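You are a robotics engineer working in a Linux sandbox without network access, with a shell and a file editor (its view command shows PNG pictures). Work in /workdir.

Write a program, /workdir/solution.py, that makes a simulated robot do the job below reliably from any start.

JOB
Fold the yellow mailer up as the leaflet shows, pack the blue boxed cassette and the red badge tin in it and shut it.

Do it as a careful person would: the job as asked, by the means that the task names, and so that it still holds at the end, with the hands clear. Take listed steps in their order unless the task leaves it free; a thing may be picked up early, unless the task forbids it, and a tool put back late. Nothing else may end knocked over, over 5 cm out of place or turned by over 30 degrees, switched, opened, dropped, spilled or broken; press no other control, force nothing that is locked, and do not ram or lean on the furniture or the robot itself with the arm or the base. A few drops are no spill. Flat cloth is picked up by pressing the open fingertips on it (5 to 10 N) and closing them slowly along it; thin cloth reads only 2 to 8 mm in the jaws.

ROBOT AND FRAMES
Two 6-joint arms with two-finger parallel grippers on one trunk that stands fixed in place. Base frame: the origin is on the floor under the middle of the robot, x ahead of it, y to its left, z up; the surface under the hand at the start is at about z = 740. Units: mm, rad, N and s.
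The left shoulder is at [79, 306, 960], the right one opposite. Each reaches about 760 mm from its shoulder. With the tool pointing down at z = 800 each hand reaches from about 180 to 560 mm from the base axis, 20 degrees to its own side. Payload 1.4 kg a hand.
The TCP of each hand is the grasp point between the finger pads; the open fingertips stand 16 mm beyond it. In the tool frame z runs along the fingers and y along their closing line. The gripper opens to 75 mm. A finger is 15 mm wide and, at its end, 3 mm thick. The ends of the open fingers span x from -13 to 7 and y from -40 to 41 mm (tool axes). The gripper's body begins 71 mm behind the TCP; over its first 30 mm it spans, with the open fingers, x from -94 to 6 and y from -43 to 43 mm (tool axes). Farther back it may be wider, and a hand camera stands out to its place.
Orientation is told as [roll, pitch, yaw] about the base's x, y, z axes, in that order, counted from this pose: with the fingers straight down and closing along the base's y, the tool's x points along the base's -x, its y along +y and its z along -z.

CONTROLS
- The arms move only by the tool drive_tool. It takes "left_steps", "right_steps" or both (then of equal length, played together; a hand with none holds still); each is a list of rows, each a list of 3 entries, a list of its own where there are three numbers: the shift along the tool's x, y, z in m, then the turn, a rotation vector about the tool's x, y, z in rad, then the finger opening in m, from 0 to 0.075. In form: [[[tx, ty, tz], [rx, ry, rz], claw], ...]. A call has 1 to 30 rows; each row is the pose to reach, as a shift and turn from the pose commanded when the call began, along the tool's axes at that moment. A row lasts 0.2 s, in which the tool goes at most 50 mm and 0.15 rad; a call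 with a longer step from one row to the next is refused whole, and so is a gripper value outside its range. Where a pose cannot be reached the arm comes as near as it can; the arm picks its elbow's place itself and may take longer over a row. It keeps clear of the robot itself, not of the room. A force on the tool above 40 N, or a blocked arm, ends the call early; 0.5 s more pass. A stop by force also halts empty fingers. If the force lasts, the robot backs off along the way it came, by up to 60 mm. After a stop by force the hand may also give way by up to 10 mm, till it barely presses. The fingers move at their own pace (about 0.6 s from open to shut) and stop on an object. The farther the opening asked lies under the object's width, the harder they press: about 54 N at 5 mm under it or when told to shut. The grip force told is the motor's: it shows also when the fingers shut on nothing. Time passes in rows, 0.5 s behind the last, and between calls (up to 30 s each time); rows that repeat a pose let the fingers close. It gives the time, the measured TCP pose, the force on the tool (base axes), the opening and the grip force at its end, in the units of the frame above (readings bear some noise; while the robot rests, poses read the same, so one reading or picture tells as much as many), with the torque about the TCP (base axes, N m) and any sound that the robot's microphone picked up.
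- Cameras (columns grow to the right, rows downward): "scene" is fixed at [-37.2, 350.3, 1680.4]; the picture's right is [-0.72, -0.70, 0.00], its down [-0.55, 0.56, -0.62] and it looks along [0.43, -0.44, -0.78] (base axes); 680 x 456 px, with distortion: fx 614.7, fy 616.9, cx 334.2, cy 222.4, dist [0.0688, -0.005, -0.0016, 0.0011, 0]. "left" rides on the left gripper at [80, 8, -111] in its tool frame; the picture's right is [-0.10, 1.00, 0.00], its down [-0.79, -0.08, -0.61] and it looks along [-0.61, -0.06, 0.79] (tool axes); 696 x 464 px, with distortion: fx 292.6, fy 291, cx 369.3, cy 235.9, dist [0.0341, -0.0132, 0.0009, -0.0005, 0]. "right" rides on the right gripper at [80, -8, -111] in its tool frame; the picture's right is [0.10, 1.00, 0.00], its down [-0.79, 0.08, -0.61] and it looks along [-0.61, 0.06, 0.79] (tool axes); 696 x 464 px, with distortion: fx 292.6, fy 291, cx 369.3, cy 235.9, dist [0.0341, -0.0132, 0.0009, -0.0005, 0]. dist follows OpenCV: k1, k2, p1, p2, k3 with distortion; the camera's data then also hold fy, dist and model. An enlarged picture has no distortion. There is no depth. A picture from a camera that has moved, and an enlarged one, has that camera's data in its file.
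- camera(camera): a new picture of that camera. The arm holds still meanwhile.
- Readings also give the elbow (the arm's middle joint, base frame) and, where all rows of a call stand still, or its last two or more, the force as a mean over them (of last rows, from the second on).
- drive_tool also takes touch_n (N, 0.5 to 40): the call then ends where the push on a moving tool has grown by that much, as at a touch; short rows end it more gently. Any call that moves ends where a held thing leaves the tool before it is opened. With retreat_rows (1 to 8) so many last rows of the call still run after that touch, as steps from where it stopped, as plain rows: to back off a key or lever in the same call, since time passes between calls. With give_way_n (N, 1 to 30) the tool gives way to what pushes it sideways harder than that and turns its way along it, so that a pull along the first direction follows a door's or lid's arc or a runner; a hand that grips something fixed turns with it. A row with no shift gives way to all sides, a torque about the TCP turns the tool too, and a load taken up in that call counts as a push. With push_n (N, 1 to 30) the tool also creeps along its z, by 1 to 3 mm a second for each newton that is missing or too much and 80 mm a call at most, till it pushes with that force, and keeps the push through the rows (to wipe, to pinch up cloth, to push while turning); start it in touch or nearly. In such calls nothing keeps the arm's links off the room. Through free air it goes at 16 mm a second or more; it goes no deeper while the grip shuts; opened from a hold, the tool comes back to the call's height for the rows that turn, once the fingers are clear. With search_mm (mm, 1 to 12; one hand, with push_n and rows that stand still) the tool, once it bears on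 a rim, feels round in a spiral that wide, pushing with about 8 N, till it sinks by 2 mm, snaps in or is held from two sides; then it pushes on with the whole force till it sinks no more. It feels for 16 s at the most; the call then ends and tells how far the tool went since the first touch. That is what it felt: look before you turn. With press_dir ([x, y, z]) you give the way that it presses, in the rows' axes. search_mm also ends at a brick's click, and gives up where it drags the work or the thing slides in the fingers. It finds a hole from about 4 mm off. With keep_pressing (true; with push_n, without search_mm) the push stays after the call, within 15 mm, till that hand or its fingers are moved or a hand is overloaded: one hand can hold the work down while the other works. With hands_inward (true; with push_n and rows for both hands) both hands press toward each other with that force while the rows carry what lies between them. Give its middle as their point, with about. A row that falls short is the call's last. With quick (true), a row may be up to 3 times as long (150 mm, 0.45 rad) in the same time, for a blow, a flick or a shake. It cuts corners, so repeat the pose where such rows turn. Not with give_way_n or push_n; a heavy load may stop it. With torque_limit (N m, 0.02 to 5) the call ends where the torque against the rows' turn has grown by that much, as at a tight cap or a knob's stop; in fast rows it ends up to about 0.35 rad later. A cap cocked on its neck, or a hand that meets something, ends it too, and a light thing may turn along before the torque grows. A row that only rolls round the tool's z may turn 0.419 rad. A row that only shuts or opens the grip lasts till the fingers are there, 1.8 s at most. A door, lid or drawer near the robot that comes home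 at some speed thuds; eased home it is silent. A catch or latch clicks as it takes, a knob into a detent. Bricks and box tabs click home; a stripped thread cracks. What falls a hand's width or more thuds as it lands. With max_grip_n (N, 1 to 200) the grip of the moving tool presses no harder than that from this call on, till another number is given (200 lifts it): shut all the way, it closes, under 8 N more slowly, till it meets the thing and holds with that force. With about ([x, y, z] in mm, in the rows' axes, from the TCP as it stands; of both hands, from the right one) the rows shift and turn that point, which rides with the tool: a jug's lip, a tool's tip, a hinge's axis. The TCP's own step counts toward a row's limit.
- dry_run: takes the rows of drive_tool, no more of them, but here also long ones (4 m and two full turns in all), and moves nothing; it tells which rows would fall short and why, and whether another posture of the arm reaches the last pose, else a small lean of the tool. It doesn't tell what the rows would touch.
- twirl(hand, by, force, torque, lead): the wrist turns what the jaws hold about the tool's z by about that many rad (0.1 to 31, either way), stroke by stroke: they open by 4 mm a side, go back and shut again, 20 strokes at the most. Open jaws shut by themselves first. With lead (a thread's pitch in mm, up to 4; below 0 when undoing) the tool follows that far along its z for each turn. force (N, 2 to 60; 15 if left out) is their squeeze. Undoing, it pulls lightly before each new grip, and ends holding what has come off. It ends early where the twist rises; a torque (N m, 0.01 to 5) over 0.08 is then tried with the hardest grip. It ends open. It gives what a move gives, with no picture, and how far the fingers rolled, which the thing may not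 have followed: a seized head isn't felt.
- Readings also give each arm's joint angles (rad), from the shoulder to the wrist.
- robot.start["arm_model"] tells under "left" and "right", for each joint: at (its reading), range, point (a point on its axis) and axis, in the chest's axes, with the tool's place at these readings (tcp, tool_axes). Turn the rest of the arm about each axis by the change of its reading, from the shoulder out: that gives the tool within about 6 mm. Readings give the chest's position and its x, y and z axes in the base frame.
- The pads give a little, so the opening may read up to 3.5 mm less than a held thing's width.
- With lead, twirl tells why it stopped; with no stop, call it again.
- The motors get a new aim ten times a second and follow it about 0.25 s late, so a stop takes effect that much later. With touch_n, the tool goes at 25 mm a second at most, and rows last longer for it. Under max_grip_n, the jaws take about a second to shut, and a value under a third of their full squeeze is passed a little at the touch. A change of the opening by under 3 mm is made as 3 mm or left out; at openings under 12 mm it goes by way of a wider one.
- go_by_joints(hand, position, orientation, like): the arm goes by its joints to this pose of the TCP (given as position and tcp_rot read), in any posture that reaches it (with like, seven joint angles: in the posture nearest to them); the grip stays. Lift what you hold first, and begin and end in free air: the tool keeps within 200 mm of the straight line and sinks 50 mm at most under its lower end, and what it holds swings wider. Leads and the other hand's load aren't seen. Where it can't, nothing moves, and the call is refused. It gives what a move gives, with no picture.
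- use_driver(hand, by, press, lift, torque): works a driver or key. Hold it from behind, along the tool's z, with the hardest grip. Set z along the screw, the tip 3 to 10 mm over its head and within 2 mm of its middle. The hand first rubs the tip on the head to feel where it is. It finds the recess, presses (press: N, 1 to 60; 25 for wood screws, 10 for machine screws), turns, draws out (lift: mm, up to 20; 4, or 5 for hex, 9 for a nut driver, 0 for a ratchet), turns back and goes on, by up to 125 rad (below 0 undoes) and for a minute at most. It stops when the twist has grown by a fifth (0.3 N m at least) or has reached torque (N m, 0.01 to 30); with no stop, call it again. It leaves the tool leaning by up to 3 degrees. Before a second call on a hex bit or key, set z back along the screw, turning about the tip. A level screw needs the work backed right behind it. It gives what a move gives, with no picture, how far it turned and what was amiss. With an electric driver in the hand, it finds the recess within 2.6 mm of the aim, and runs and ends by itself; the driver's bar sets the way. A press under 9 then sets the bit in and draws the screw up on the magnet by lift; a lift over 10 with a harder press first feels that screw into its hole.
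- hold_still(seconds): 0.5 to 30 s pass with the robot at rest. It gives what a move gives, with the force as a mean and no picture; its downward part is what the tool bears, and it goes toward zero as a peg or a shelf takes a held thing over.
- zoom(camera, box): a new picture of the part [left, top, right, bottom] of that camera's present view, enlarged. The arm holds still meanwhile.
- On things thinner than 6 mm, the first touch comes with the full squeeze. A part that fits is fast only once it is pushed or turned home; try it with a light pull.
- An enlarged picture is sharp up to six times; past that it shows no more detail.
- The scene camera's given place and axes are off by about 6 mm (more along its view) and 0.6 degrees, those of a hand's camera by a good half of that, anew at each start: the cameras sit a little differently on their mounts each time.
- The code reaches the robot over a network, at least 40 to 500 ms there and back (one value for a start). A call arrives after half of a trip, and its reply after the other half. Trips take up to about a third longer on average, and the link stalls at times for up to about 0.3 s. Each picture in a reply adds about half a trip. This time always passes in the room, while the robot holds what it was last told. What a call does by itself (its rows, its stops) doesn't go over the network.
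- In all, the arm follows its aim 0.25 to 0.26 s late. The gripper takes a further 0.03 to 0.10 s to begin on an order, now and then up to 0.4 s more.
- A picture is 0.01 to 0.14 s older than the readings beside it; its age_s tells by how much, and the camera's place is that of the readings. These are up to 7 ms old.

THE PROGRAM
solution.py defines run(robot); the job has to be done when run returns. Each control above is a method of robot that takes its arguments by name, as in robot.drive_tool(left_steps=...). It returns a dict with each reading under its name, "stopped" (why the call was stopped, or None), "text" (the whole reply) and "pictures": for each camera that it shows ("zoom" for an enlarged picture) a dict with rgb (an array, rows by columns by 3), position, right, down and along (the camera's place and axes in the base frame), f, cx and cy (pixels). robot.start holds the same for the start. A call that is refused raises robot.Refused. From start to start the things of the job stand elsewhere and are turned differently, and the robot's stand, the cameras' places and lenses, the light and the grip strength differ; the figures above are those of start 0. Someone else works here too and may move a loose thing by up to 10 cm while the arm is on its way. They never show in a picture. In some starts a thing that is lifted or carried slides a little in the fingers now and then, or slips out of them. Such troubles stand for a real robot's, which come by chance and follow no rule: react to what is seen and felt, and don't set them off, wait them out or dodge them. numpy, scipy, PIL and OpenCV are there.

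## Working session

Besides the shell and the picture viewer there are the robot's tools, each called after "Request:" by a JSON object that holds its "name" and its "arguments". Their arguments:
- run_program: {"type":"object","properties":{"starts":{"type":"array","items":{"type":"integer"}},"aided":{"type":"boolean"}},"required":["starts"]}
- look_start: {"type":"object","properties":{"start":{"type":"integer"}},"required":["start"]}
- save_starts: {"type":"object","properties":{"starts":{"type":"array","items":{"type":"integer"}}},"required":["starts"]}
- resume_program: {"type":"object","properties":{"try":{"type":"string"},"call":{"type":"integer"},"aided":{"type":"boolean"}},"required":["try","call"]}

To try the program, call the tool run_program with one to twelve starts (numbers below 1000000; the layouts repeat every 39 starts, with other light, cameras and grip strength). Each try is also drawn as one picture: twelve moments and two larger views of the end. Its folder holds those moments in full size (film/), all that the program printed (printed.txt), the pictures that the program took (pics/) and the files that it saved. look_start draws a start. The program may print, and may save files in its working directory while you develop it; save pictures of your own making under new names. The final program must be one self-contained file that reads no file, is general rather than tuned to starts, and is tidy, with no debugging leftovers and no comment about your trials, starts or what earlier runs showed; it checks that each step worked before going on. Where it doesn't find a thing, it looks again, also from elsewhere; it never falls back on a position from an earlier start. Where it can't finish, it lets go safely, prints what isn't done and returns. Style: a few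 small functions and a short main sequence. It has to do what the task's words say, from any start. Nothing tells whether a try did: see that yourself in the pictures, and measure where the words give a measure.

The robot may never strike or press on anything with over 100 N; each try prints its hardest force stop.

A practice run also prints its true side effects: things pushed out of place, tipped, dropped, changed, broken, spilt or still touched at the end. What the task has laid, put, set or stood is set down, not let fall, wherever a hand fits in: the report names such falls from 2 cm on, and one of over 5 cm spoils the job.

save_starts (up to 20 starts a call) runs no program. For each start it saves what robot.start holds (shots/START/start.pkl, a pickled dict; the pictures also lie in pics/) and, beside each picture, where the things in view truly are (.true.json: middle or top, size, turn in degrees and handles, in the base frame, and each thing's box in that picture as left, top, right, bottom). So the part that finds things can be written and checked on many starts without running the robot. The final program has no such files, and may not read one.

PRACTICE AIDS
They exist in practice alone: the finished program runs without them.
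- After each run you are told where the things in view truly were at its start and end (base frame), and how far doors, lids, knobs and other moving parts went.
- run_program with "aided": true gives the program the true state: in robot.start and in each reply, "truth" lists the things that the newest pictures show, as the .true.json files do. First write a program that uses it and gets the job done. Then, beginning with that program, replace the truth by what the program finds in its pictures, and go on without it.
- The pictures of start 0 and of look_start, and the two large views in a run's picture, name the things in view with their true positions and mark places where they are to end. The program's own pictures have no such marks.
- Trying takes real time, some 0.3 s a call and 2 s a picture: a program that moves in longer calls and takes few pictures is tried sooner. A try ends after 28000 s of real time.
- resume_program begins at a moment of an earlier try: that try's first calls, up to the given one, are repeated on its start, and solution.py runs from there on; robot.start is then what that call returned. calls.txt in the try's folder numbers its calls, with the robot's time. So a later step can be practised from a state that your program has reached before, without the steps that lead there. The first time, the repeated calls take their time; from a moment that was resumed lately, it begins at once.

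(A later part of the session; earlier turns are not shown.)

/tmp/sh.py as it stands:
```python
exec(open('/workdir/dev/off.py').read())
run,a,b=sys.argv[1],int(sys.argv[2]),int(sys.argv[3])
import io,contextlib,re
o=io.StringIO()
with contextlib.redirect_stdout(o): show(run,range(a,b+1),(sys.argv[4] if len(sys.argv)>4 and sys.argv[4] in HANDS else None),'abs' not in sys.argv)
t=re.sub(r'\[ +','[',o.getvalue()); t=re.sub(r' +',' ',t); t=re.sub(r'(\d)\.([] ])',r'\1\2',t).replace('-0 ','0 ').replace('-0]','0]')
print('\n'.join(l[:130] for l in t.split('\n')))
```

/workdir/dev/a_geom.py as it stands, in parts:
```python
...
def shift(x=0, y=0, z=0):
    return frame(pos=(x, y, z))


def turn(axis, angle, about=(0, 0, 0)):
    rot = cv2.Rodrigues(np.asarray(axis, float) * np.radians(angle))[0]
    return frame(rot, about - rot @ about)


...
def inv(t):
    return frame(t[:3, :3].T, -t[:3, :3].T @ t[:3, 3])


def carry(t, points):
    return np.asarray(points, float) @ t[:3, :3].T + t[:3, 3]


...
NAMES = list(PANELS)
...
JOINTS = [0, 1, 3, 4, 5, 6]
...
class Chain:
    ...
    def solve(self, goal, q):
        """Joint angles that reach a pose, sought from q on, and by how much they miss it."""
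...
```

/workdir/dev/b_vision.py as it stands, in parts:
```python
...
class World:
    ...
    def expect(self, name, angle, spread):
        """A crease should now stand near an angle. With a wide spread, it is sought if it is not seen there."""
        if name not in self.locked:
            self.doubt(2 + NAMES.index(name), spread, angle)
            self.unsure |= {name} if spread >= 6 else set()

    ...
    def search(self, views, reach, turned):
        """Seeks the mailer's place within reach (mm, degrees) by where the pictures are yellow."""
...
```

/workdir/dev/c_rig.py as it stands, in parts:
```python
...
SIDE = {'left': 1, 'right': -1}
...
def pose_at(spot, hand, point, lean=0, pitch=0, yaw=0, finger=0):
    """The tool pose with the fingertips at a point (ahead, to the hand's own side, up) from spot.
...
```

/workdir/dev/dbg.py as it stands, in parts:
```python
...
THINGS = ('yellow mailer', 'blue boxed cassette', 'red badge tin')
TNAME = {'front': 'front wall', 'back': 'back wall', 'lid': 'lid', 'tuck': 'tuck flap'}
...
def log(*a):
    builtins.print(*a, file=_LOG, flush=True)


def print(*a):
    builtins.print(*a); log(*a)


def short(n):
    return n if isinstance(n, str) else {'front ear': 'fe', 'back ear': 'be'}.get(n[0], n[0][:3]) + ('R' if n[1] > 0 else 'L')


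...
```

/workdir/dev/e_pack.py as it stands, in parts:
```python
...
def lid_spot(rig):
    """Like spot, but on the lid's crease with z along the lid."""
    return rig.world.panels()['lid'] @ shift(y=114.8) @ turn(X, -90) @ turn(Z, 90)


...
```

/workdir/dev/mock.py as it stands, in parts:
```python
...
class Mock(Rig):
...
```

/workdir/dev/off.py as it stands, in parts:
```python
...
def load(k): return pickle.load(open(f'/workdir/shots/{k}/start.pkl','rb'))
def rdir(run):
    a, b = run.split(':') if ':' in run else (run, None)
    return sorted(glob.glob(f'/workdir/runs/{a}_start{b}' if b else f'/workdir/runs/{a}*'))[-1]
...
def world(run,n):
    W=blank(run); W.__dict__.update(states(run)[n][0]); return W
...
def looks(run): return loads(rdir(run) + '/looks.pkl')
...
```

```bash
cd /workdir && ./lg 062:4 "raising the back" 220 | head -50; echo; ./lg 062:11 "raising the back" 220 | head -40; echo; ./lg 062:5 "turning in the left" 220 | head -20
```

```text
[259] STEP raising the back wall t=350.4
[265] look r [92] 0s box [364 -70 182] err [-2 -8 -1]
[277] bent r tips [-32 -10 27 -32 -10 27] lead [17 6 -2] F [-5 -12 9] gap 0.0 back=152 lid=-52 tuck=12 beR=-48 beL=-48
[283] look lr [91] 0s box [368 -67 182] err [2 -4 -1] back 87/87 lid -28/-28 tuck 22/22 beR -15/-26! beL -25/-26
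[283] STEP raising the front wall t=409.3
[290] look l [89] 0s box [367 -68 182] err [1 -5 -1] beR -15/-26!
[300] bent l tips [-33 12 27 -33 12 27] lead [19 -11 3] F [-6 9 6] gap 0.0 front=144 feR=-22 beR=-26 feL=-22
[307] look lr [85] 0s box [368 -70 182] err [2 -7 -1] front 87/86 feR -15/-10 beR -15/-26! feL -9/-10
[307] STEP turning the mailer t=460.4
[318] look lr [90] 0s box [381 -107 -91] err [-1 -9 -1] feR -9/-10 beR -26/-26
[318] STEP turning in the left ears t=481.4
[325] look l [90] 0s box [388 -98 -91] err [1 -10 -1]
[330] bent l tips [-36 48 19 -36 48 19] lead [0 -1 1] F [4 -1 -2] gap 0.0 front=77 feL=161
[333] look l [81] 0s box [391 -93 -91] err [-1 -11 -1] front 80/77 feL 95/96
[339] bent l tips [36 47 20 36 47 20] lead [1 1 -2] F [-2 2 1] gap 0.0 back=76 beL=149
[342] look l [87] 0s box [392 -91 -91] err [-1 -10 -1] back 77/76 beL 88/89
[346] STEP turning in the right ears t=550.2
[352] look r [91] 0s box [393 -98 -92] err [-1 -7 -2]
[358] bent r tips [-35 -47 20 -35 -47 20] lead [-1 1 3] F [2 -2 -4] gap 0.0 feR=160
[361] look r [92] 0s box [395 -99 -91] err [-2 -7 -1] feR 94/95
[368] bent r tips [34 -48 19 34 -48 19] lead [1 1 -1] F [0 -0 3] gap 0.0 back=37 feR=103 beR=-4
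[371] look r [65, 65, 14, 10] 2s box [398 -100 -85] err [-4 -10 -1] back 74/37! beR -23/-4!
[377] bent r tips [37 -48 20 37 -48 20] lead [2 -0 -0] F [-1 -1 2] gap 0.0 back=34 beR=-3
[380] look r [64, 64, 12, 19] 2s box [402 -100 -85] err [-1 -9 -1] back 71/34! beR -23/-3!
[387] bent r tips [36 -48 19 36 -48 19] lead [1 -1 -0] F [0 -0 2] gap 0.0 back=31 beR=-3
[390] look r [69, 68, 13, 19] 2s box [401 -101 -85] err [-2 -9 -1] back 68/31! beR -20/-3!
[390] PROBLEM a crease springs back set_crease:1064 < fold_ears:1119 t=670.6
[398] look lr NOT FOUND [59, 55] 1s box [401 -101 -85] err [4 -15 0] beR -20/-5!
[399] look lr NOT FOUND [59, 59] 1s box [406 -101 -87] err [9 -15 -2] beR -20/-5!
[402] look lr NOT FOUND [47, 47] 1s box [406 -101 -87] err [9 -15 -2] beR -20/-5!
[403] look lr NOT FOUND [14, 15] 1s box [451 -76 -200] err [54 10 -115] beR -20/-5!
[406] look lr NOT FOUND [11, 7] 1s box [451 -76 -200] err [54 10 -115] beR -20/-5!
[407] look lr NOT FOUND [9, 10] 1s box [471 -141 -332] err [74 -55 113] beR -20/-5!
[407] PROBLEM the mailer is not to be seen find_mailer:1554 t=695.9
[414] look lr NOT FOUND [10, 9] 1s box [471 -141 -332] err [74 -55 113] back 68/32! beR -20/-5!
[415] look lr NOT FOUND [12, 15] 1s box [451 -71 -200] err [54 15 -115] back 68/32! beR -20/-5!
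[418] look lr NOT FOUND [18, 13] 1s box [451 -71 -200] err [54 15 -115] beR -20/-5!
[419] look lr NOT FOUND [14, 13] 1s box [486 -66 -202] err [89 20 -117] beR -20/-5!
[422] look lr NOT FOUND [6, 16] 1s box [486 -66 -202] err [89 20 -117] beR -20/-5!
[423] look lr NOT FOUND [11, 11] 1s box [476 -141 -337] err [79 -55 108] beR -20/-5!
[423] PROBLEM the mailer is not to be seen find_mailer:1554 t=722.8
[430] look lr NOT FOUND [10, 10] 1s box [476 -141 -337] err [79 -55 108] back 68/32! beR -20/-5!
[431] look lr NOT FOUND [13, 13] 1s box [441 -71 -202] err [44 15 -117] back 68/32! beR -20/-5!
[434] look lr NOT FOUND [15, 15] 1s box [441 -71 -202] err [44 15 -117] beR -20/-5!
[435] look lr NOT FOUND [16, 14] 1s box [476 -71 -205] err [79 15 -120] beR -20/-5!
[438] look lr NOT FOUND [10, 13] 1s box [476 -71 -205] err [79 15 -120] beR -20/-5!
[439] look lr [86] 0s box [394 -95 -86] err [-3 -9 -1] back 33 beR -5/-5
[444] look r [90] 0s box [398 -101 -86] err [-3 -7 -1]
[450] bent r tips [36 -48 20 36 -48 20] lead [2 -1 -1] F [-2 0 3] gap 0.0 
[453] look r [89] 1s box [403 -103 -86] err [1 -7 -2] beR -7/-3

[231] STEP raising the back wall t=354.4
[239] look r [87] 0s box [413 -73 -182] err [14 8 1]
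 [246] | the left forearm leant on something, up to 4 N
[251] bent r tips [-31 -8 27 -31 -8 27] lead [15 6 -2] F [-6 -10 9] gap 0.0 back=153 lid=-48 tuck=13 beR=-53 beL=-53
[257] look lr [86] 0s box [415 -71 -181] err [17 11 2] back 88/88 lid -25/-25 tuck 21/22 beR -15/-29! beL -29/-29
[257] STEP raising the front wall t=418.3
[263] look l [91] 0s box [412 -71 -181] err [14 11 2] beR -15/-29!
[273] bent l tips [-32 11 27 -32 11 27] lead [15 -8 0] F [-3 11 8] gap 0.0 front=146 feR=-27 beR=-29 feL=-27
[280] look lr [89] 0s box [412 -76 -182] err [14 7 1] front 90/87 feR -15/-13 beR -15/-29! feL -13/-13
[280] STEP turning the mailer t=471.1
[290] look lr [91] 0s box [396 -65 -91] err [13 7 2] beR -30/-29
[290] STEP turning in the left ears t=493.0
[295] look l [94] 0s box [399 -59 -91] err [13 7 2]
[300] bent l tips [-36 48 19 -36 48 19] lead [0 -1 1] F [4 -2 -2] gap 0.0 front=78 feL=158
[303] look l [94] 0s box [401 -59 -92] err [13 6 1] front 79/78 feL 96/94
[309] bent l tips [36 46 20 36 46 20] lead [1 1 -1] F [-3 2 2] gap 0.0 back=78 beL=155
[312] look l [92] 0s box [402 -59 -92] err [14 6 1] back 78/78 beL 92/93
[316] STEP turning in the right ears t=561.7
[322] look r [93] 0s box [404 -63 -92] err [14 9 1]
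[328] bent r tips [-34 -46 21 -34 -46 21] lead [-6 -4 -5] F [1 -0 1] gap 0.0 feR=165
[331] look r [93] 0s box [407 -63 -91] err [12 10 1] feR 100/99
[337] bent r tips [36 -46 19 36 -46 19] lead [-8 -5 -4] F [-0 -0 2] gap 0.0 back=45 feR=107 beR=-5
[340] look r NOT FOUND [13, 19, 13, 21] 1s box [407 -63 -91] err [6 8 -7] back 77/45! beR 88/-5!
[340] PROBLEM the mailer does not look as it should survey:808 < bend_ear:1109 < set_crease:1060 < fold_ears:1119 t=625.5
[348] look lr [59, 59, 58, 60] 6s box [412 -59 -84] err [16 9 2] beR -29/-8!
[354] look r NOT FOUND [59, 18] 1s box [412 -59 -84] err [11 19 1] back 76/49! beR -29/-6!
[354] PROBLEM the mailer does not look as it should survey:808 < fold_ears:1117 t=651.0
[362] look lr [62, 62] 1s box [415 -67 -84] err [17 8 2] beR -29/-8!
[367] look r [63, 20] 1s box [419 -75 -84] err [16 9 1] back 73/51! beR -27/-7!
[373] bent r tips [38 -48 21 38 -48 21] lead [1 -0 -0] F [-2 -0 2] gap 0.0 back=31 beR=-3 beL=93
[376] look r [63, 62, 20, 23] 2s box [425 -76 -83] err [20 10 2] back 71/31! beR -23/-3!
[382] bent r tips [36 -47 20 36 -47 20] lead [3 -1 -0] F [-2 -1 4] gap 0.0 back=28 beR=-3 beL=93
[385] look r [61, 60, 21, 23] 2s box [426 -77 -83] err [20 11 1] back 70/29! beR -24/-3!
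[391] bent r tips [36 -47 20 36 -47 20] lead [2 -0 -0] F [-1 -1 3] gap 0.0 back=27 beR=-2 beL=93
[394] look r [62, 62, 12, 19] 2s box [427 -78 -83] err [21 11 1] back 66/27! beR -20/-2!
[394] PROBLEM a crease springs back set_crease:1064 < fold_ears:1119 t=758.7
[402] look lr [62, 62] 1s box [418 -77 -84] err [15 7 1] back 61 beR -16/-3! beL 85/93!
[407] look r [62, 15] 0s box [420 -85 -84] err [13 8 1] back 60/30! beR -16/-3! beL 85/93!
[414] bent r tips [35 -47 19 35 -47 19] lead [2 -1 -0] F [0 -1 2] gap 0.0 back=27 beR=-2 beL=93
[417] look r [63, 62, 13, 17] 2s box [425 -85 -83] err [17 9 2] back 60/27! beR -15/-2! beL 85/93!

[363] STEP turning in the left ears t=591.2
[368] look l [95] 0s box [383 -144 -91] err [-2 5 1]
[373] bent l tips [-37 49 19 -37 49 19] lead [1 -1 1] F [3 0 -2] gap 0.0 front=78 feL=153
[376] look l [90] 0s box [383 -145 -91] err [-3 2 1] front 82/78 feL 96/91
[384] bent l tips [36 48 18 36 48 18] lead [2 0 0] F [-1 1 3] gap 0.0 back=78 feL=91 beL=154
[387] look l [91] 0s box [383 -143 -91] err [-3 3 1] back 78/78 beL 89/91
[391] STEP turning in the right ears t=663.1
[397] look r [86] 0s box [385 -148 -92] err [-5 7 0]
[403] bent r tips [-36 -47 20 -36 -47 20] lead [-1 2 3] F [3 -1 -2] gap 0.0 feR=162
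[406] look r [90] 0s box [388 -148 -91] err [-4 8 1] feR 97/97
[413] bent r tips [34 -47 19 34 -47 19] lead [3 -1 0] F [0 -0 2] gap 0.0 back=74 beR=150
[416] look r [88] 0s box [393 -149 -91] err [2 7 -0] beR 86/88
[420] STEP rolling the right wall t=733.3
[437] nipped l tips [6 77 4 6 80 4] lead [-12 0 -9] F [-7 6 17] gap 3.0 front=91 back=93 beL=94
[438] look r [85] 0s box [395 -145 -92] err [-4 7 1] front 92/91 back 92/93 feL 89/95
[444] over r tips [-11 -78 71 -11 -78 71] lead [-2 8 6] F [1 -15 1] gap 0.0 feR=108 beR=107 outR=91 topR=15 innR=32 feL=95 beL=95
[447] ironed r tips [-15 -35 51 -15 -35 51] lead [2 -19 17] F [0 -9 28] gap 0.0 outR=90 topR=70 feL=95 beL=94
[451] raised r tips [1 -76 49 0 -49 76] lead [-3 -2 -3] F [1 -1 -4] gap 38.4 outR=88 topR=44 innR=35 feL=95 beL=94
[454] bent r tips [-1 -78 24 -1 -51 52] lead [-1 -2 -4] F [-1 -1 6] gap 38.8 front=87 beR=90 outR=90 topR=72 innR=55
[459] squeezed r tips [-2 -81 2 -2 -72 2] lead [0 -4 -4] F [-7 -1 22] gap 9.1 front=87 feR=90 outR=90 topR=80 innR=100
```

```bash
cd /workdir && ./lg 062:5 "bending the left wing" 220; echo; ./lg 062:15 "shutting the lid" 220; cat dev/off.py
```

```text
[578] STEP bending the left wing t=1050.4
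[584] look l [75, 12] 1s box [387 4 -89] err [-5 7 1]
[584] PROBLEM the left hand cannot reach [468 175 855] readings_for:679 < swing:729 < twist_wing:1412 < fold_wing:1456 t=1061.0
[592] look lr [84] 1s box [391 5 -89] err [-1 8 1]
[597] look l [87] 0s box [391 3 -89] err [-1 6 1]
[603] twisted l tips [68 67 114 67 73 115] lead [-1 -1 -1] F [-4 6 -0] gap 6.1 winL=94
[606] look l [89] 0s box [393 3 -89] err [1 6 1] winL 46/48
[615] squeezed l tips [67 37 113 77 37 108] lead [2 -1 1] F [3 1 1] gap 11.0 lid=-27 winL=170
[618] look l [87] 0s box [391 1 -90] err [-2 4 0] lid -28/-29 winL 102
[622] STEP bending the right wing t=1143.4
[627] look r [81] 0s box [389 4 -89] err [-4 9 1]
[627] PROBLEM the right hand cannot reach [474 -165 855] readings_for:679 < swing:729 < twist_wing:1412 < fold_wing:1456 t=1152.0
[635] look lr [85] 0s box [392 2 -89] err [-1 7 1]
[640] look r [78, 11] 1s box [391 3 -89] err [-2 7 1]
[640] PROBLEM the right hand cannot reach [476 -166 855] readings_for:679 < swing:729 < twist_wing:1412 < fold_wing:1456 t=1171.5
[648] look lr [85] 0s box [393 2 -89] err [0 6 1]
[653] look r [80] 0s box [393 3 -90] err [-0 6 1]
[653] PROBLEM the right hand cannot reach [476 -167 856] readings_for:679 < swing:729 < twist_wing:1412 < fold_wing:1456 t=1191.3
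[661] look lr [83] 0s box [392 3 -90] err [-1 6 1]
[667] look r [78, 17] 0s box [392 4 -90] err [-1 6 1]
[673] twisted r tips [66 -73 115 67 -67 114] lead [-1 0 -1] F [-4 -6 -0] gap 6.1 winR=94
[676] look r [80, 80, 21, 21] 1s box [395 4 -90] err [1 6 1] lid -21/-24 winR 45/46
[686] squeezed r tips [74 -38 109 64 -38 113] lead [1 1 0] F [-3 -1 2] gap 10.6 winR=170
[689] look r [77, 77, 76, 20] 2s box [391 5 -89] err [-4 7 2] lid -26/-28 winR 100
[693] STEP shutting the lid t=1276.8
[696] look lr [83] 0s box [393 5 -90] err [-2 7 1]
[701] look l [88] 0s box [390 5 -91] err [-1 6 1]
[727] cupped l tips [-42 -18 70 -0 -18 81] lead [13 -2 2] F [-2 -2 6] gap 43.3 lid=79 tuck=114
[729] low l tips [-66 -20 69 4 -20 74] lead [-12 2 -7] F [-4 4 8] gap 69.5 lid=80 tuck=98
[732] shut l tips [-66 -20 68 4 -20 72] lead [-12 2 -6] F [-4 3 13] gap 69.5 lid=81 tuck=97
[739] look lr [78, 79, 78, 79] 10s box [388 5 -92] err [-1 6 1] lid 82 tuck 87
DONE 1351.6

[697] STEP shutting the lid t=1288.5
[700] look lr [82] 0s box [390 4 -90] err [3 3 -0] topR 90/83! topL 90/83! innL 90/96!
[705] look l [86] 0s box [389 4 -91] err [4 3 -0] topR 90/83! innL 90/96!
[732] cupped l tips [-44 -18 70 -1 -18 82] lead [11 -2 1] F [-2 -4 4] gap 45.1 lid=76 tuck=110 topR=83 innR=96 topL=83
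[734] low l tips [-64 -21 69 5 -20 73] lead [-13 2 -7] F [-5 4 9] gap 69.7 lid=80 tuck=98 topR=83 innR=96 topL=83
[737] shut l tips [-65 -21 68 4 -20 72] lead [-13 3 -6] F [-3 2 14] gap 69.4 lid=81 tuck=98 topR=83 innR=96 topL=83
[744] look lr [73, 73, 73, 73] 9s box [386 5 -91] err [4 3 -0] lid 82 tuck 87 topR 90/83! topL 90/83! innL 90/96!
DONE 1366.6
"""offline helpers: exec the dev modules, load a start"""
import pickle, sys, glob, os
for f in ('a_geom','b_vision','c_rig','d_fold','e_pack','f_main'):
    exec(compile(open(f'/workdir/dev/{f}.py').read(), f, 'exec'))
_src = open('/workdir/dev/dbg.py').read()
exec(_src[:_src.index('class Spy')].replace("open('log.txt', 'a') if __name__ != '__main__' else None", 'None').replace('def print(', 'def _print('))
def trace(*a): pass
def watch(*a, **k): pass
def truly(*a): pass
def load(k): return pickle.load(open(f'/workdir/shots/{k}/start.pkl','rb'))
def rdir(run):
    a, b = run.split(':') if ':' in run else (run, None)
    return sorted(glob.glob(f'/workdir/runs/{a}_start{b}' if b else f'/workdir/runs/{a}*'))[-1]
def moves(run): return loads(rdir(run) + '/moves.pkl')
def jacobian(ch,q):
    links=ch.links(q); now=links[-1]@ch.tool
    axes=np.array([t[:3,:3]@a for t,a in zip(links,ch.axes)])
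    arms=now[:3,3]-np.array([carry(t,p) for t,p in zip(links,ch.points)])
    return np.hstack([np.cross(axes,arms)/1000,axes]).T
_ST = {}
def states(run):
    if run not in _ST: _ST[run] = {n: (w, r) for n, w, r in loads(rdir(run) + '/states.pkl')}
    return _ST[run]
def blank(run): return World(pickle.load(open(rdir(run) + '/start.pkl','rb')))
def world(run,n):
    W=blank(run); W.__dict__.update(states(run)[n][0]); return W
def show(run,calls,hand=None,local=True):
    for m in moves(run):
        if m['n'] in calls:
            W=world(run,m['n']-1)
            B=inv(W.box()@turn(Z,-90*np.round(W.x[2]/90))) if local else shift(z=-740)
            for h in ([hand] if hand else m['moved']):
                P=B@W.tool(h,m['joints'][h]); A=B@W.tool(h,m['command'][h]); g=m['raw'][h+'_finger_gap']/2
                print(m['n'],h[0],'tips',carry(P,[(1.5,-g,TIP),(1.5,g,TIP)]).ravel().round(),'lead',(carry(A,(0,0,TIP))-carry(P,(0,0,TIP))).round(),rotvec(A@inv(P)).round(),'F',np.round(m['raw'][h+'_ft_force']),m['opts'].get('push_n',''),m['out'] or '')
def picture(run, camera, pic):
    f = f'{rdir(run)}/pics/{pic["call"]:03d}_{camera}.png'
    if not os.path.exists(f): return pickle.load(open(rdir(run) + '/start.pkl','rb'))['pictures'][camera]
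    return pic | {'rgb': cv2.imread(f)[..., ::-1]}
def looks(run): return loads(rdir(run) + '/looks.pkl')
def fitdata(run, look):
    if isinstance(look, int): look = [l for l in looks(run) if l[0] == look][-1]
    n, before, args, x, ok = look
    W = blank(run); W.__dict__.update(copy.deepcopy(before)); truth = {}
    for a in args: truth.update(a[1].get('truth', {}))
    return W, [W.masked(View(c, picture(run, c, p), j, g)) for c, p, j, g in args], truth
```

```bash
cd /workdir && python3 /tmp/sh.py 062:4 361 368 right; python3 /tmp/sh.py 062:11 331 337 right;  python3 /tmp/sh.py 062:5 406 413 right; for s in 0 2 3 4 5 7 10 11 13 15 17 19; do echo -n "$s: "; ./lg 062:$s "raising the back" 300 | grep -m1 -E "look lr.*back" | sed 's/.*err//' ; done; ls runs/062_start4 | head -30
```

```text
362 r tips [94 -169 69 94 -169 69] lead [5 2 1] [1 -1 0] F [-6 2 2] 
363 r tips [98 -99 14 98 -99 14] lead [0 2 -3] [0 1 -1] F [0 -2 4] 
364 r tips [32 -47 20 32 -47 20] lead [4 -1 0] [0 0 -1] F [-3 -2 3] 
365 r tips [39 -48 22 39 -48 22] lead [0 0 -2] [0 0 0] F [-4 -1 4] 
366 r tips [35 -48 19 35 -48 19] lead [1 0 -1] [0 0 0] F [1 -1 3] 

332 r tips [86 -175 63 86 -175 63] lead [14 10 7] [3 -3 0] F [-5 1 2] 
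333 r tips [106 -93 18 106 -93 18] lead [-8 -2 -7] [-1 2 0] F [0 -2 4] 
334 r tips [44 -43 25 44 -43 25] lead [-8 -4 -5] [-1 1 0] F [-3 -3 3] 
335 r tips [36 -46 19 36 -46 19] lead [-7 -5 -4] [-1 1 0] F [1 0 3] 

407 r tips [94 -167 67 94 -167 67] lead [5 2 3] [1 -1 0] F [-7 2 1] 
408 r tips [99 -95 14 99 -95 14] lead [0 0 -3] [0 1 -1] F [0 -1 4] 
409 r tips [32 -46 19 32 -46 19] lead [4 -1 1] [0 -1 -1] F [-1 -2 4] 
410 r tips [38 -47 22 38 -47 22] lead [1 -1 -1] [0 0 -1] F [-4 1 4] 
411 r tips [35 -47 20 35 -47 20] lead [3 -1 -1] [0 0 -1] F [0 -1 3] 

0:  [4 0 0] back 86/86 lid -31/-31 tuck 17/18 beR -15/-25! beL -24/-25
2:  [7 10 1] back 87/88 lid -28/-28 tuck 22/24 beR -15/-29! beL -28/-29
3:  [-3 3 0] back 86/87 lid -24/-26 tuck 15/16 beR -15/-28! beL -27/-28
4:  [2 -4 -1] back 87/87 lid -28/-28 tuck 22/22 beR -15/-26! beL -25/-26
5:  [-0 8 2] back 87/87 lid -27/-28 tuck 18/18 beR -15/-29! beL -28/-29
7:  [6 11 1] back 86/88 lid -23/-25 tuck 16/17 beR -15/-27! beL -27/-27
10:  [-1 14 2] back 89/89 lid -27/-27 tuck 25/26 beR -15/-32! beL -32/-32
11:  [17 11 2] back 88/88 lid -25/-25 tuck 21/22 beR -15/-29! beL -29/-29
13:  [2 10 1] back 87/87 lid -29/-28 tuck 20/20 beR -15/-28! beL -28/-28
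15:  [3 5 0] back 87/88 lid -28/-28 tuck 23/23 beR -15/-29! beL -28/-29
17:  [10 7 1] back 87/88 lid -29/-29 tuck 23/23 beR -15/-32! beL -32/-32
19:  [-1 -2 -0] back 86/87 lid -29/-30 tuck 19/19 beR -15/-26! beL -27/-26
calls.txt
film
film.png
fit0000.jpg
fit0003.jpg
fit0006.jpg
fit0009.jpg
fit0037.jpg
fit0044.jpg
fit0048.jpg
fit0055.jpg
fit0066.jpg
fit0071.jpg
fit0081.jpg
fit0084.jpg
fit0094.jpg
fit0102.jpg
fit0105.jpg
fit0117.jpg
fit0124.jpg
fit0129.jpg
fit0143.jpg
fit0156.jpg
fit0161.jpg
fit0173.jpg
fit0182.jpg
fit0186.jpg
fit0200.jpg
fit0205.jpg
fit0215.jpg
```

```bash
cd /workdir && cat > /tmp/e1.py <<'E'
exec(open('/workdir/dev/off.py').read())
import re
for s in (0,2,3,4,5,7,10,11,13,15,17,19):
    run=f'062:{s}'
    n0=int(re.search(r'\[(\d+)\] STEP turning in the right',open(rdir(run)+'/log.txt').read()).group(1))
    seen={}
    for n,before,args,x,ok in looks(run):
        if n>n0+17: break
        for a in args: seen.update(a[1].get('truth',{}))
    print(s,' '.join(f'{short(k)}={seen[TNAME[k]]["now"]:.0f}' for k in NAMES[1:] if TNAME[k] in seen))
E
python3 /tmp/e1.py
```

```text
0 front=93 back=76 lid=-31 tuck=18 feR=110 beR=-24 winR=0 outR=0 topR=-0 innR=27 feL=114 beL=91 winL=0 outL=0 topL=0 innL=27
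2 front=80 back=78 lid=-28 tuck=24 feR=98 beR=-28 winR=1 outR=0 topR=-0 innR=34 feL=94 beL=90 winL=0 outL=0 topL=-0 innL=22
3 front=83 back=77 lid=-26 tuck=16 feR=102 beR=-27 winR=0 outR=0 topR=-0 innR=26 feL=96 beL=94 winL=0 outL=1 topL=-0 innL=34
4 front=78 back=76 lid=-27 tuck=22 feR=95 beR=-26 winR=1 outR=0 topR=0 innR=35 feL=96 beL=89 winL=0 outL=0 topL=-1 innL=20
5 front=79 back=78 lid=-27 tuck=18 feR=97 beR=-28 winR=1 outR=0 topR=-0 innR=29 feL=91 beL=91 winL=0 outL=0 topL=-0 innL=19
7 front=78 back=77 lid=-24 tuck=17 feR=95 beR=-27 winR=0 outR=0 topR=0 innR=38 feL=95 beL=91 winL=0 outL=0 topL=-0 innL=23
10 front=79 back=79 lid=-27 tuck=26 feR=96 beR=-32 winR=1 outR=0 topR=0 innR=23 feL=92 beL=94 winL=-0 outL=0 topL=-0 innL=20
11 front=76 back=78 lid=-24 tuck=22 feR=99 beR=-29 winR=1 outR=0 topR=0 innR=31 feL=94 beL=93 winL=0 outL=0 topL=-0 innL=22
13 front=78 back=78 lid=-28 tuck=20 feR=94 beR=-28 winR=1 outR=0 topR=0 innR=30 feL=94 beL=89 winL=0 outL=0 topL=-0 innL=18
15 front=79 back=78 lid=-28 tuck=23 feR=97 beR=-29 winR=1 outR=0 topR=-0 innR=22 feL=95 beL=91 winL=0 outL=0 topL=-0 innL=23
17 front=78 back=79 lid=-29 tuck=23 feR=94 beR=-32 winR=0 outR=0 topR=-0 innR=38 feL=93 beL=93 winL=0 outL=0 topL=-0 innL=21
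19 front=79 back=77 lid=-29 tuck=19 feR=94 beR=-26 winR=0 outR=0 topR=-0 innR=27 feL=94 beL=90 winL=0 outL=0 topL=-0 innL=23
```

View /workdir/runs/062_start4/fit0361.jpg

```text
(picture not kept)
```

```bash
cd /workdir; for s in 0 2 3 5 7 10 13 15 17 19; do echo "== $s"; ./lg 062:$s "rolling the right" 300 | awk '/STEP moving the box|PROBLEM/{print substr($0,1,70); exit} /over|ironed|squeezed|bent|pressed|raised/' | sed -E 's/^\[[0-9]+\] //; s/tips \[([-0-9]+ [-0-9]+ [-0-9]+) [^]]*\]/\1/; s/ (fe|be)L=[0-9]+//g; s/gap [0-9.]+ //' | cut -c1-120; done
```

```text
== 0
over r -14 -78 71 lead [2 8 6] F [0 -14 -1] feR=107 beR=107 outR=91 topR=12 innR=29
ironed r -10 -63 -3 lead [-2 9 71] F [-5 -20 32] outR=59 topR=6 innR=29
raised r -5 -74 49 lead [2 -4 -4] F [1 -5 -0] outR=90 topR=17 innR=53
bent r -4 -72 27 lead [2 -6 -7] F [-4 2 7] outR=87 innR=98
squeezed r -2 -81 2 lead [-1 -4 -5] F [-8 0 25] feR=90 outR=90 topR=59 innR=120
pressed 0 r -2 -76 63 lead [3 -0 8] F [-10 0 25] feR=89 innR=87
pressed 0 r -28 -76 64 lead [0 0 0] F [-7 -1 16] feR=88 innR=88
pressed 0 r 20 -77 63 lead [2 -0 7] F [-10 0 25] feR=89 innR=88
PROBLEM the tabs do not click into their slots press_home:1215 <
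== 2
over r -12 -70 78 lead [-0 -0 -1] F [3 -3 -3] outR=90 topR=8 innR=54
ironed r -16 -38 48 lead [4 -16 20] F [-1 -19 31] outR=90 topR=69
raised r -1 -75 49 lead [-1 -2 -3] F [-0 0 -4] outR=90 topR=48 innR=53
bent r -2 -77 23 lead [-0 -2 -4] F [-1 -0 5] front=87 outR=90 topR=62 innR=67
squeezed r -2 -80 2 lead [-0 -5 -4] F [-5 -0 15] front=86 feR=90 outR=90 topR=76 innR=105
pressed 2 r -2 -76 63 lead [2 3 7] F [-5 -3 22] front=87 feR=90 outR=90 topR=84 innR=95
over l -12 74 74 lead [-0 -4 3] F [-0 10 2] topR=85 innR=96 outL=91 topL=13 innL=32
ironed l -13 34 45 lead [1 20 23] F [-1 18 30] topR=85 innR=96 outL=91 topL=99 innL=24
raised l -0 49 76 lead [-2 2 -3] F [-0 2 -5] topR=85 innR=95 outL=84 topL=60 innL=25
bent l -1 49 54 lead [-2 3 -7] F [-1 1 6] topR=85 innR=95 outL=86 topL=83
squeezed l -0 71 5 lead [-2 5 -7] F [-4 2 14] topR=85 innR=95 outL=90 topL=73 innL=107
pressed 2 l -0 77 65 lead [0 -3 5] F [-7 6 22] topR=85 innR=95 outL=90 topL=81 innL=99
STEP moving the box t=894.9
== 3
over r -10 -70 79 lead [-2 -0 -2] F [5 -5 -1] outR=90 topR=13 innR=46
ironed r -11 -36 50 lead [-1 -18 18] F [1 -21 30] outR=90 topR=70
raised r 0 -76 49 lead [-3 -2 -3] F [0 -1 -4] outR=89 topR=45 innR=31
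bent r -1 -76 24 lead [-2 -3 -5] F [-1 -1 6] front=88 outR=90 topR=78 innR=48
squeezed r -1 -79 3 lead [-2 -6 -5] F [-7 -1 14] front=88 feR=90 outR=90 topR=78 innR=103
pressed 2 r -2 -75 62 lead [2 0 7] F [-9 -4 24] front=88 feR=90 outR=90 topR=88 innR=92
over l -14 70 78 lead [1 -0 -1] F [-4 4 5] outL=88 topL=1
ironed l -15 34 47 lead [2 20 21] F [-1 13 29] outL=91 topL=99
raised l 0 49 76 lead [-2 2 -2] F [0 2 -5] outL=85 topL=58
bent l -1 50 52 lead [-1 3 -5] F [-0 2 6] outL=85 topL=71 innL=59
squeezed l -1 72 5 lead [-2 4 -7] F [-6 1 14] outL=90 topL=72 innL=108
pressed 2 l -1 76 65 lead [2 1 4] F [-4 -1 22] outL=90 topL=90 innL=91
STEP moving the box t=823.5
== 5
over r -11 -78 71 lead [-2 8 6] F [1 -15 1] feR=108 beR=107 outR=91 topR=15 innR=32
ironed r -15 -35 51 lead [2 -19 17] F [0 -9 28] outR=90 topR=70
raised r 1 -76 49 lead [-3 -2 -3] F [1 -1 -4] outR=88 topR=44 innR=35
bent r -1 -78 24 lead [-1 -2 -4] F [-1 -1 6] front=87 beR=90 outR=90 topR=72 innR=55
squeezed r -2 -81 2 lead [0 -4 -4] F [-7 -1 22] front=87 feR=90 outR=90 topR=80 innR=100
pressed 2 r -3 -76 63 lead [3 2 7] F [-7 -2 23] front=88 feR=90 beR=90 outR=90 topR=87 innR=93
over l -13 72 78 lead [1 -2 -1] F [0 3 3] outL=90 topL=5 innL=24
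ironed l -12 34 44 lead [0 20 24] F [-2 15 30] outL=91 topL=99 innL=21
raised l -0 49 75 lead [-2 2 -2] F [1 2 -4] outL=87 topL=61 innL=21
bent l -1 49 52 lead [-2 3 -5] F [-1 1 5] outL=90 topL=93 innL=30
squeezed l 1 72 5 lead [-3 4 -7] F [-4 4 11] outL=90 topL=73 innL=107
pressed 2 l 1 77 65 lead [0 -2 5] F [-4 2 20] outL=90 topL=87 innL=93
STEP moving the box t=943.1
== 7
over r -14 -72 76 lead [1 2 1] F [5 -4 -1] back=92 outR=90 topR=8 innR=50
ironed r -20 -39 48 lead [8 -15 20] F [-2 -18 31] back=92 outR=90 topR=70
raised r -1 -77 48 lead [-1 -0 -2] F [-1 -1 -4] back=92 outR=88 topR=40
bent r -1 -77 24 lead [-1 -2 -4] F [-0 -1 6] outR=89 topR=62 innR=69
squeezed r 2 -78 5 lead [-4 -7 -7] F [-7 1 16] feR=90 beR=90 outR=90 topR=61 innR=118
pressed 0 r 2 -67 64 lead [1 -6 6] F [-8 -0 24] feR=108 winR=6 outR=58 topR=42 innR=76
pressed 0 r -24 -72 63 lead [3 -1 7] F [-8 -3 24] front=83 feR=103 outR=53 topR=43 innR=76
pressed 0 r 24 -70 63 lead [3 -3 6] F [-9 -3 23] feR=106 beR=102 winR=6 outR=55 topR=43 innR=77
PROBLEM the tabs do not click into their slots press_home:1215 <
== 10
over r -11 -75 74 lead [-1 5 3] F [3 -11 -1] outR=91 topR=14 innR=28
ironed r -7 -48 66 lead [0 0 0] F [0 -6 8] outR=91 topR=64 innR=27
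raised r -1 -74 51 lead [-1 -4 -5] F [1 -0 -3] outR=79 topR=47 innR=33
bent r 0 -72 30 lead [-2 -7 -11] F [-0 -0 9] front=89 feR=104 outR=80 topR=69 innR=47
squeezed r -1 -76 3 lead [-1 -9 -6] F [-7 0 15] front=88 feR=90 beR=90 outR=90 topR=80 innR=100
pressed 2 r -2 -71 62 lead [2 0 8] F [-7 -3 23] feR=90 beR=90 outR=90 topR=85 innR=94
over l -12 75 74 lead [-0 -5 3] F [2 8 -1] topR=85 innR=95 outL=90 topL=10 innL=28
ironed l -13 36 45 lead [1 18 23] F [1 15 29] topR=85 innR=95 outL=91 topL=99 innL=24
raised l 0 51 74 lead [-3 1 -1] F [3 1 -4] topR=85 innR=95 outL=87 topL=59 innL=25
bent l -1 50 52 lead [-1 2 -5] F [-0 1 6] topR=85 innR=95 outL=87 topL=89
squeezed l 0 70 5 lead [-3 6 -7] F [-2 -2 11] topR=85 innR=95 outL=90 topL=75 innL=105
pressed 2 l 1 75 64 lead [1 -2 6] F [-2 0 21] topR=85 innR=95 outL=90 topL=86 innL=93
STEP moving the box t=747.9
== 13
over r -11 -77 72 lead [-1 7 5] F [2 -13 -1] feR=102 beR=105 outR=91 topR=13 innR=31
ironed r -9 -68 0 lead [0 0 0] F [-3 -8 9] outR=57 topR=6 innR=31
raised r -1 -73 50 lead [-1 -4 -4] F [2 -2 -2] outR=90 topR=15 innR=53
bent r -2 -75 26 lead [-0 -4 -7] F [1 -0 5] back=88 outR=89 topR=19 innR=108
squeezed r 1 -77 2 lead [-4 -8 -4] F [-2 3 9] outR=90 topR=59 innR=120
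pressed 0 r -0 -73 62 lead [3 1 9] F [-9 -2 24] back=88 feR=89 outR=50 innR=88
pressed 0 r -26 -74 61 lead [3 2 9] F [-4 -1 27] back=88 innR=89
pressed 0 r 22 -73 62 lead [1 1 9] F [-11 -1 25] back=88 innR=89
PROBLEM the tabs do not click into their slots press_home:1215 <
== 15
over r -12 -76 71 lead [0 6 6] F [3 -12 -1] beR=90 outR=90 topR=10 innR=24
ironed r -5 -50 67 lead [0 0 0] F [-0 -6 8] feR=100 beR=100 outR=91 topR=60 innR=18
raised r -1 -73 50 lead [-2 -5 -4] F [3 -1 -3] beR=89 outR=87 topR=44 innR=30
bent r -1 -76 24 lead [-2 -3 -5] F [-3 1 6] beR=89 outR=88 topR=83 innR=45
squeezed r -1 -79 3 lead [-2 -6 -5] F [-4 2 15] feR=90 beR=90 outR=90 topR=76 innR=104
pressed 2 r -1 -75 63 lead [2 2 8] F [-7 -2 25] beR=90 outR=90 topR=81 innR=98
over l -13 71 79 lead [1 -1 -2] F [-5 6 3] topR=82 innR=99 outL=90 topL=6 innL=30
ironed l -17 29 45 lead [4 25 24] F [-3 11 27] topR=82 innR=99 outL=91 topL=99 innL=23
raised l 0 49 76 lead [-3 3 -3] F [1 1 -4] topR=82 innR=99 outL=85 topL=61 innL=25
bent l -1 49 54 lead [-1 4 -7] F [0 0 7] topR=82 innR=99 outL=86 topL=85
squeezed l 2 69 6 lead [-4 7 -8] F [1 -5 12] topR=82 innR=98 outL=90 topL=73 innL=107
pressed 2 l 2 75 66 lead [1 -4 5] F [-6 6 20] topR=82 innR=98 outL=90 topL=82 innL=97
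STEP moving the box t=953.6
== 17
over r -13 -71 75 lead [1 1 2] F [2 -3 -0] outR=89 topR=1
ironed r -17 -33 49 lead [4 -21 19] F [-4 -10 29] outR=90 topR=68
raised r 1 -75 49 lead [-3 -2 -3] F [-0 -1 -4] outR=87 innR=45
bent r -1 -78 23 lead [-1 -1 -3] F [-0 -0 5] front=86 outR=86 topR=61 innR=70
squeezed r -1 -79 5 lead [-2 -6 -7] F [-6 1 19] front=86 feR=90 outR=90 topR=71 innR=109
pressed 0 r -1 -75 62 lead [2 0 9] F [-9 -2 24] front=86 outR=50 topR=49 innR=72
pressed 0 r -27 -76 62 lead [3 1 8] F [-5 -0 22] front=86 topR=49 innR=72
pressed 0 r 22 -75 62 lead [2 2 8] F [-7 -1 20] front=86 topR=49 innR=72
PROBLEM the tabs do not click into their slots press_home:1215 <
== 19
over r -9 -69 79 lead [-4 -1 -2] F [5 -5 -3] outR=90 topR=11 innR=47
ironed r -9 -35 49 lead [-3 -19 19] F [-2 -21 32] outR=90 topR=70
raised r 1 -75 48 lead [-3 -3 -3] F [1 -1 -3] outR=89 topR=45 innR=33
bent r 0 -77 24 lead [-2 -3 -5] F [-1 -0 6] front=87 back=88 outR=90 topR=75 innR=51
squeezed r -2 -80 3 lead [-0 -5 -5] F [-7 0 17] front=87 back=87 feR=90 beR=90 outR=90 topR=72 innR=108
pressed 2 r -3 -76 63 lead [1 2 6] F [-7 -3 22] front=87 beR=90 outR=90 topR=85 innR=95
over l -12 74 75 lead [0 -4 2] F [-4 8 4] topR=85 innR=95 outL=90 topL=11 innL=33
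ironed l -15 31 46 lead [3 23 22] F [-2 10 27] topR=85 innR=95 outL=91 topL=99 innL=25
raised l -1 50 75 lead [-2 2 -2] F [-0 2 -4] topR=85 innR=95 outL=87 topL=58 innL=25
bent l -1 51 51 lead [-2 2 -4] F [-2 1 6] topR=85 innR=95 outL=88 topL=90
squeezed l -0 73 5 lead [-2 3 -7] F [-2 -2 14] topR=86 innR=95 outL=90 topL=73 innL=107
pressed 2 l -1 80 64 lead [1 -4 6] F [-3 1 23] topR=86 innR=95 outL=90 topL=81 innL=98
STEP moving the box t=877.9
```

```bash
cd /workdir && cat > /tmp/e2.py <<'E'
exec(open('/workdir/dev/off.py').read())
for s in (2,3,5,10,15,19):
    run=f'062:{s}'
    seen={}
    for n,before,args,x,ok in looks(run):
        for a in args:
            t=a[1].get('truth',{})
            if 'yellow mailer' in t and THINGS[1] in t and 'wall' not in '':
                m=t['yellow mailer']; B=inv(shift(*m['centre'][:2],740)@turn(Z,m['yaw']+90))
                c=t[THINGS[1]]
                if c['tilt']>60 or abs(carry(B,c['centre']))[1]<50: seen['c']=(n,carry(B,c['centre']).round(1),round(c['yaw']-m['yaw'],1),c['tilt'])
            if 'yellow mailer' in t and THINGS[2] in t:
                m=t['yellow mailer']; B=inv(shift(*m['centre'][:2],740)@turn(Z,m['yaw']+90))
                seen['t']=(n,carry(B,t[THINGS[2]]['centre']).round(1))
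    print(s,seen)
E
python3 /tmp/e2.py; for s in 5 15 2; do ./lg 062:$s "packing the cassette" 200 | sed '/moving the box to/,$d'; done; ./lg 055 | tail -n 12
```

```text
2 {'c': (618, array([14.,  3., 11.]), 1.0, 180), 't': (618, array([ 6., -2., 29.]))}
3 {'c': (624, array([17., -1., 11.]), 0.0, 180), 't': (624, array([ 8., -2., 29.]))}
5 {'c': (739, array([16.8,  3.9, 11. ]), 1.0, 180), 't': (739, array([11.3, -5.4, 29. ]))}
10 {'c': (533, array([ 9.6,  6.7, 11. ]), 4.0, 180), 't': (533, array([ 6.1, -1.6, 29. ]))}
15 {'c': (744, array([15.9,  4.3, 11. ]), 2.0, 180), 't': (744, array([11.1, -5.8, 29. ]))}
19 {'c': (664, array([14.1,  3.5, 11. ]), 1.0, 180), 't': (664, array([12. , -1.4, 29. ]))}
[530] STEP packing the cassette t=967.8
[533] seek cassette 0.95 upright (([437.8, 261.3]), ([0.2])) ([447.0, 256.0, 783.0], -90.0, 90)
[536] closer cassette 0.95 (([438.8, 265.3]), ([0.4])) ([447.0, 256.0, 783.0], -90.0, 90)
[540] grasped l tips [45 255 52 62 255 52] lead [0 0 -1] F [0 -1 2] gap 16.7 ('blu', [447.0, 256.0, 783.0], -91.0, 90) ('red', [369.0, -427.0, 749.0], 145.0, 0)
[545] stood l tips [13 -0 45 28 -0 52] lead [2 0 3] F [-2 -0 7] gap 16.7 ('blu', [419.0, 4.0, 778.0], -90.0, 115) ('red', [369.0, -427.0, 749.0], 145.0, 0)
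[550] packed? cassette 0.96 flat (([403.9, 3.9]), ([0.6])) ([408.0, 4.0, 751.0], -90.0, 180)
[553] look l [87] 0s box [390 5 -89] err [-2 8 1]
[553] STEP packing the tin t=1010.1
[556] seek tin 0.9 flat (([365.4, -413.9]), ([0])) ([369.0, -427.0, 749.0], 145.0, 0)
[560] closer tin 0.89 (([370.1, -418 ]), ([0])) ([369.0, -427.0, 749.0], 145.0, 0)
[564] grasped r tips [-10 -435 3 -47 -403 3] lead [1 1 -1] F [-4 2 3] gap 48.6 ('blu', [408.0, 4.0, 751.0], -90.0, 180) ('red', [365.0, -423.0, 749.0], 146.0, 0)
[570] stood r tips [27 -1 25 -22 -0 24] lead [0 1 5] F [-5 -4 8] gap 48.6 ('blu', [408.0, 4.0, 751.0], -90.0, 180) ('red', [402.0, -5.0, 769.0], -174.0, 1)
[575] packed? tin 0.95 flat (([393.3, 8.8]), ([0])) ([402.0, -5.0, 769.0], -174.0, 0)
[578] look r [77, 17] 1s box [385 5 -88] err [-7 7 2]
[533] STEP packing the cassette t=976.2
[536] seek cassette 0.96 upright (([393.7, 269.1]), ([1.8])) ([392.0, 268.0, 783.0], -90.0, 90)
[540] closer cassette 0.96 (([393.5, 272.7]), ([0.3])) ([392.0, 268.0, 783.0], -90.0, 90)
[544] grasped l tips [5 263 52 21 263 52] lead [-0 0 -1] F [1 0 -0] gap 16.5 topL=82 innL=97 ('blu', [394.0, 267.0, 784.0], -88.0, 90) ('red', [367.0, -414.0, 749.0], -175.0, 0)
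[549] stood l tips [14 -0 45 29 0 52] lead [1 0 3] F [-5 6 6] gap 16.5 topR=83 innR=96 topL=82 innL=97 ('blu', [410.0, 6.0, 778.0], -88.0, 114) ('red', [367.0, -414.0, 749.0], -175.0, 0)
[554] packed? cassette 0.98 flat (([398.2, 2.1]), ([1.4])) ([396.0, 7.0, 751.0], -88.0, 180)
[557] look l [87] 0s box [385 4 -89] err [3 3 -0] topR 90/83! topL 90/82! innL 90/97!
[557] STEP packing the tin t=1019.6
[560] seek tin 0.83 flat (([361.6, -401.9]), ([0])) ([367.0, -414.0, 749.0], -175.0, 0)
[564] closer tin 0.87 (([365.3, -407.2]), ([0])) ([367.0, -414.0, 749.0], -175.0, 0)
[567] grasped r tips [-11 -422 3 -47 -390 3] lead [1 -0 -0] F [-4 1 3] gap 48.3 topR=83 innR=96 topL=82 innL=97 ('blu', [396.0, 7.0, 751.0], -88.0, 180) ('red', [363.0, -410.0, 749.0], -174.0, 0)
[573] stood r tips [26 -1 24 -22 -0 24] lead [1 1 6] F [-6 -6 8] gap 48.3 topR=83 innR=96 topL=82 innL=97 ('blu', [396.0, 7.0, 751.0], -88.0, 180) ('red', [391.0, -4.0, 769.0], -133.0, 1)
[578] packed? tin 0.92 flat (([388.2, 6.6]), ([0])) ([391.0, -3.0, 769.0], -134.0, 0)
[581] look r [79, 20] 1s box [381 4 -88] err [-2 3 1] topR 90/83! topL 90/82!
[483] STEP packing the cassette t=917.9
[486] seek cassette 0.95 upright (([448.7, 386.3]), ([0.8])) ([451.0, 380.0, 783.0], -90.0, 90)
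[489] closer cassette 0.93 (([446.8, 389.7]), ([0.6])) ([451.0, 380.0, 783.0], -90.0, 90)
[493] grasped l tips [62 382 52 78 382 52] lead [1 0 -0] F [-7 -1 2] gap 16.7 topR=86 topL=81 innL=99 ('blu', [453.0, 379.0, 783.0], -90.0, 89) ('red', [400.0, -417.0, 749.0], 152.0, 0)
[498] stood l tips [14 -0 45 29 0 52] lead [1 0 3] F [-6 4 7] gap 16.7 topR=86 topL=81 innL=99 ('blu', [406.0, 1.0, 778.0], -90.0, 114) ('red', [400.0, -417.0, 749.0], 152.0, 0)
[503] packed? cassette 0.97 flat (([396.5, -0.2]), ([1.7])) ([394.0, 1.0, 751.0], -88.0, 180)
[506] look l [91] 0s box [383 3 -90] err [3 6 0] topL 90/81! innL 90/99!
[506] STEP packing the tin t=963.3
[509] seek tin 0.91 flat (([401.5, -404.9]), ([0])) ([400.0, -417.0, 749.0], 152.0, 0)
[512] closer tin 0.9 (([406.4, -409.5]), ([0])) ([400.0, -417.0, 749.0], 152.0, 0)
[515] grasped r tips [36 -424 4 -1 -393 4] lead [-1 1 -0] F [3 -1 3] gap 48.7 topR=86 topL=81 innL=99 ('blu', [394.0, 1.0, 751.0], -88.0, 180) ('red', [395.0, -413.0, 749.0], 151.0, 0)
[520] stood r tips [28 1 25 -21 1 25] lead [-0 -1 4] F [1 3 8] gap 48.7 topR=86 topL=81 innL=99 ('blu', [394.0, 1.0, 751.0], -88.0, 180) ('red', [386.0, -4.0, 769.0], -168.0, 1)
[525] packed? tin 0.94 flat (([388 , 9.2]), ([0])) ([385.0, -4.0, 769.0], -168.0, 0)
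[528] look r [83] 0s box [382 3 -89] err [2 6 1] topL 90/81!ls: cannot access 'runs/055_start055': No such file or directory
sed: can't read /log.txt: No such file or directory
```

```bash
cd /workdir && cat > /tmp/t7.py <<'E'
exec(open('/workdir/dev/mock.py').read())
def margin(r,hand,pose):
    ch=r.world.chains[hand]; q,miss=ch.solve(pose,ch.zero)
    m=np.minimum(q-ch.limits[0],ch.limits[1]-q)
    return f'J{JOINTS[m.argmin()]+1}:{m.min():.0f}'+(f'!{miss:.0f}' if miss>1 else '')
for x in (375,385,395):
  for lid in (-22,-28,-34):
    r=Mock(load(1),(x,0,-90)); W=r.world
    for n in NAMES[1:]: W.expect(n,{'lid':lid,'tuck':22}.get(n,0 if n[0]=='wing' else 90),1)
    spot=lid_spot(r); h='left'
    def wp(out,forward,opening,turned=0,pitch=65):
        swung = turn(Z, SIDE[h] * turned, (0, 72 * SIDE[h], 0))
        return pose_at(spot @ swung, h, (-forward, 72 + out, 52), yaw=90, pitch=pitch, finger=-opening / 2)
    print(x,lid,[[margin(r,h,wp(*a,pitch=p)) for a in ((85,25,50),(70,25,50),(14,25,50),(14,3,6,50),(14,3,6,100),(85,20,45,35),(90,36,56))] for p in (65,55)])
ch=W.chains['left']; print(ch.limits); spot=lid_spot(r); print(ch.solve(wp(85,25,50),ch.zero))
E
python3 /tmp/t7.py | tr -d "'"
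```

```text
375 -22 [[J5:11, J5:16, J6:21, J4:49, J6:54, J6:44, J5:11], [J5:11, J5:14, J5:25, J4:61, J5:55, J6:49, J5:11]]
375 -28 [[J5:2, J5:6, J6:20, J4:56, J6:58, J6:43, J5:1], [J5:0, J5:3, J5:14, J6:65, J5:46, J6:48, J5:0]]
375 -34 [[J5:0!9, J5:0!4, J5:13, J6:62, J5:51, J6:42, J5:0!9], [J5:0!14, J5:0!10, J5:1, J5:59, J5:38, J5:47, J5:0!13]]
385 -22 [[J5:9, J5:14, J6:21, J4:51, J6:54, J6:44, J5:9], [J5:8, J5:11, J5:23, J4:64, J5:54, J6:49, J5:9]]
385 -28 [[J5:0, J5:3, J6:20, J4:59, J6:59, J6:43, J5:0!1], [J5:0!3, J5:0, J5:11, J6:65, J5:46, J6:48, J5:0!2]]
385 -34 [[J5:0!14, J5:0!8, J5:10, J6:62, J5:50, J6:42, J5:0!13], [J5:0!25, J5:0!18, J5:0!3, J5:57, J5:37, J5:46, J5:0!20]]
395 -22 [[J5:7, J5:11, J6:21, J4:54, J6:55, J6:43, J5:7], [J5:6, J5:9, J5:20, J4:67, J5:54, J6:49, J5:6]]
395 -28 [[J5:0!4, J5:1, J5:19, J4:61, J5:59, J6:43, J5:0!4], [J5:0!7, J5:0!4, J5:7, J6:65, J5:45, J6:48, J5:0!6]]
395 -34 [[J5:0!22, J5:0!14, J5:6, J6:61, J5:50, J6:42, J5:0!19], [J5:0!18, J5:0!16, J5:0!13, J5:56, J5:35, J5:45, J5:0!26]]
[[-148.  -88.    2.  -88.    2. -118.]
 [ 173.  118.  175.   88.  178.  118.]]
(array([ -0.3,  76.9,  27.5,  88. ,  25.1, -90.2]), np.float64(21.792118055475807))
```

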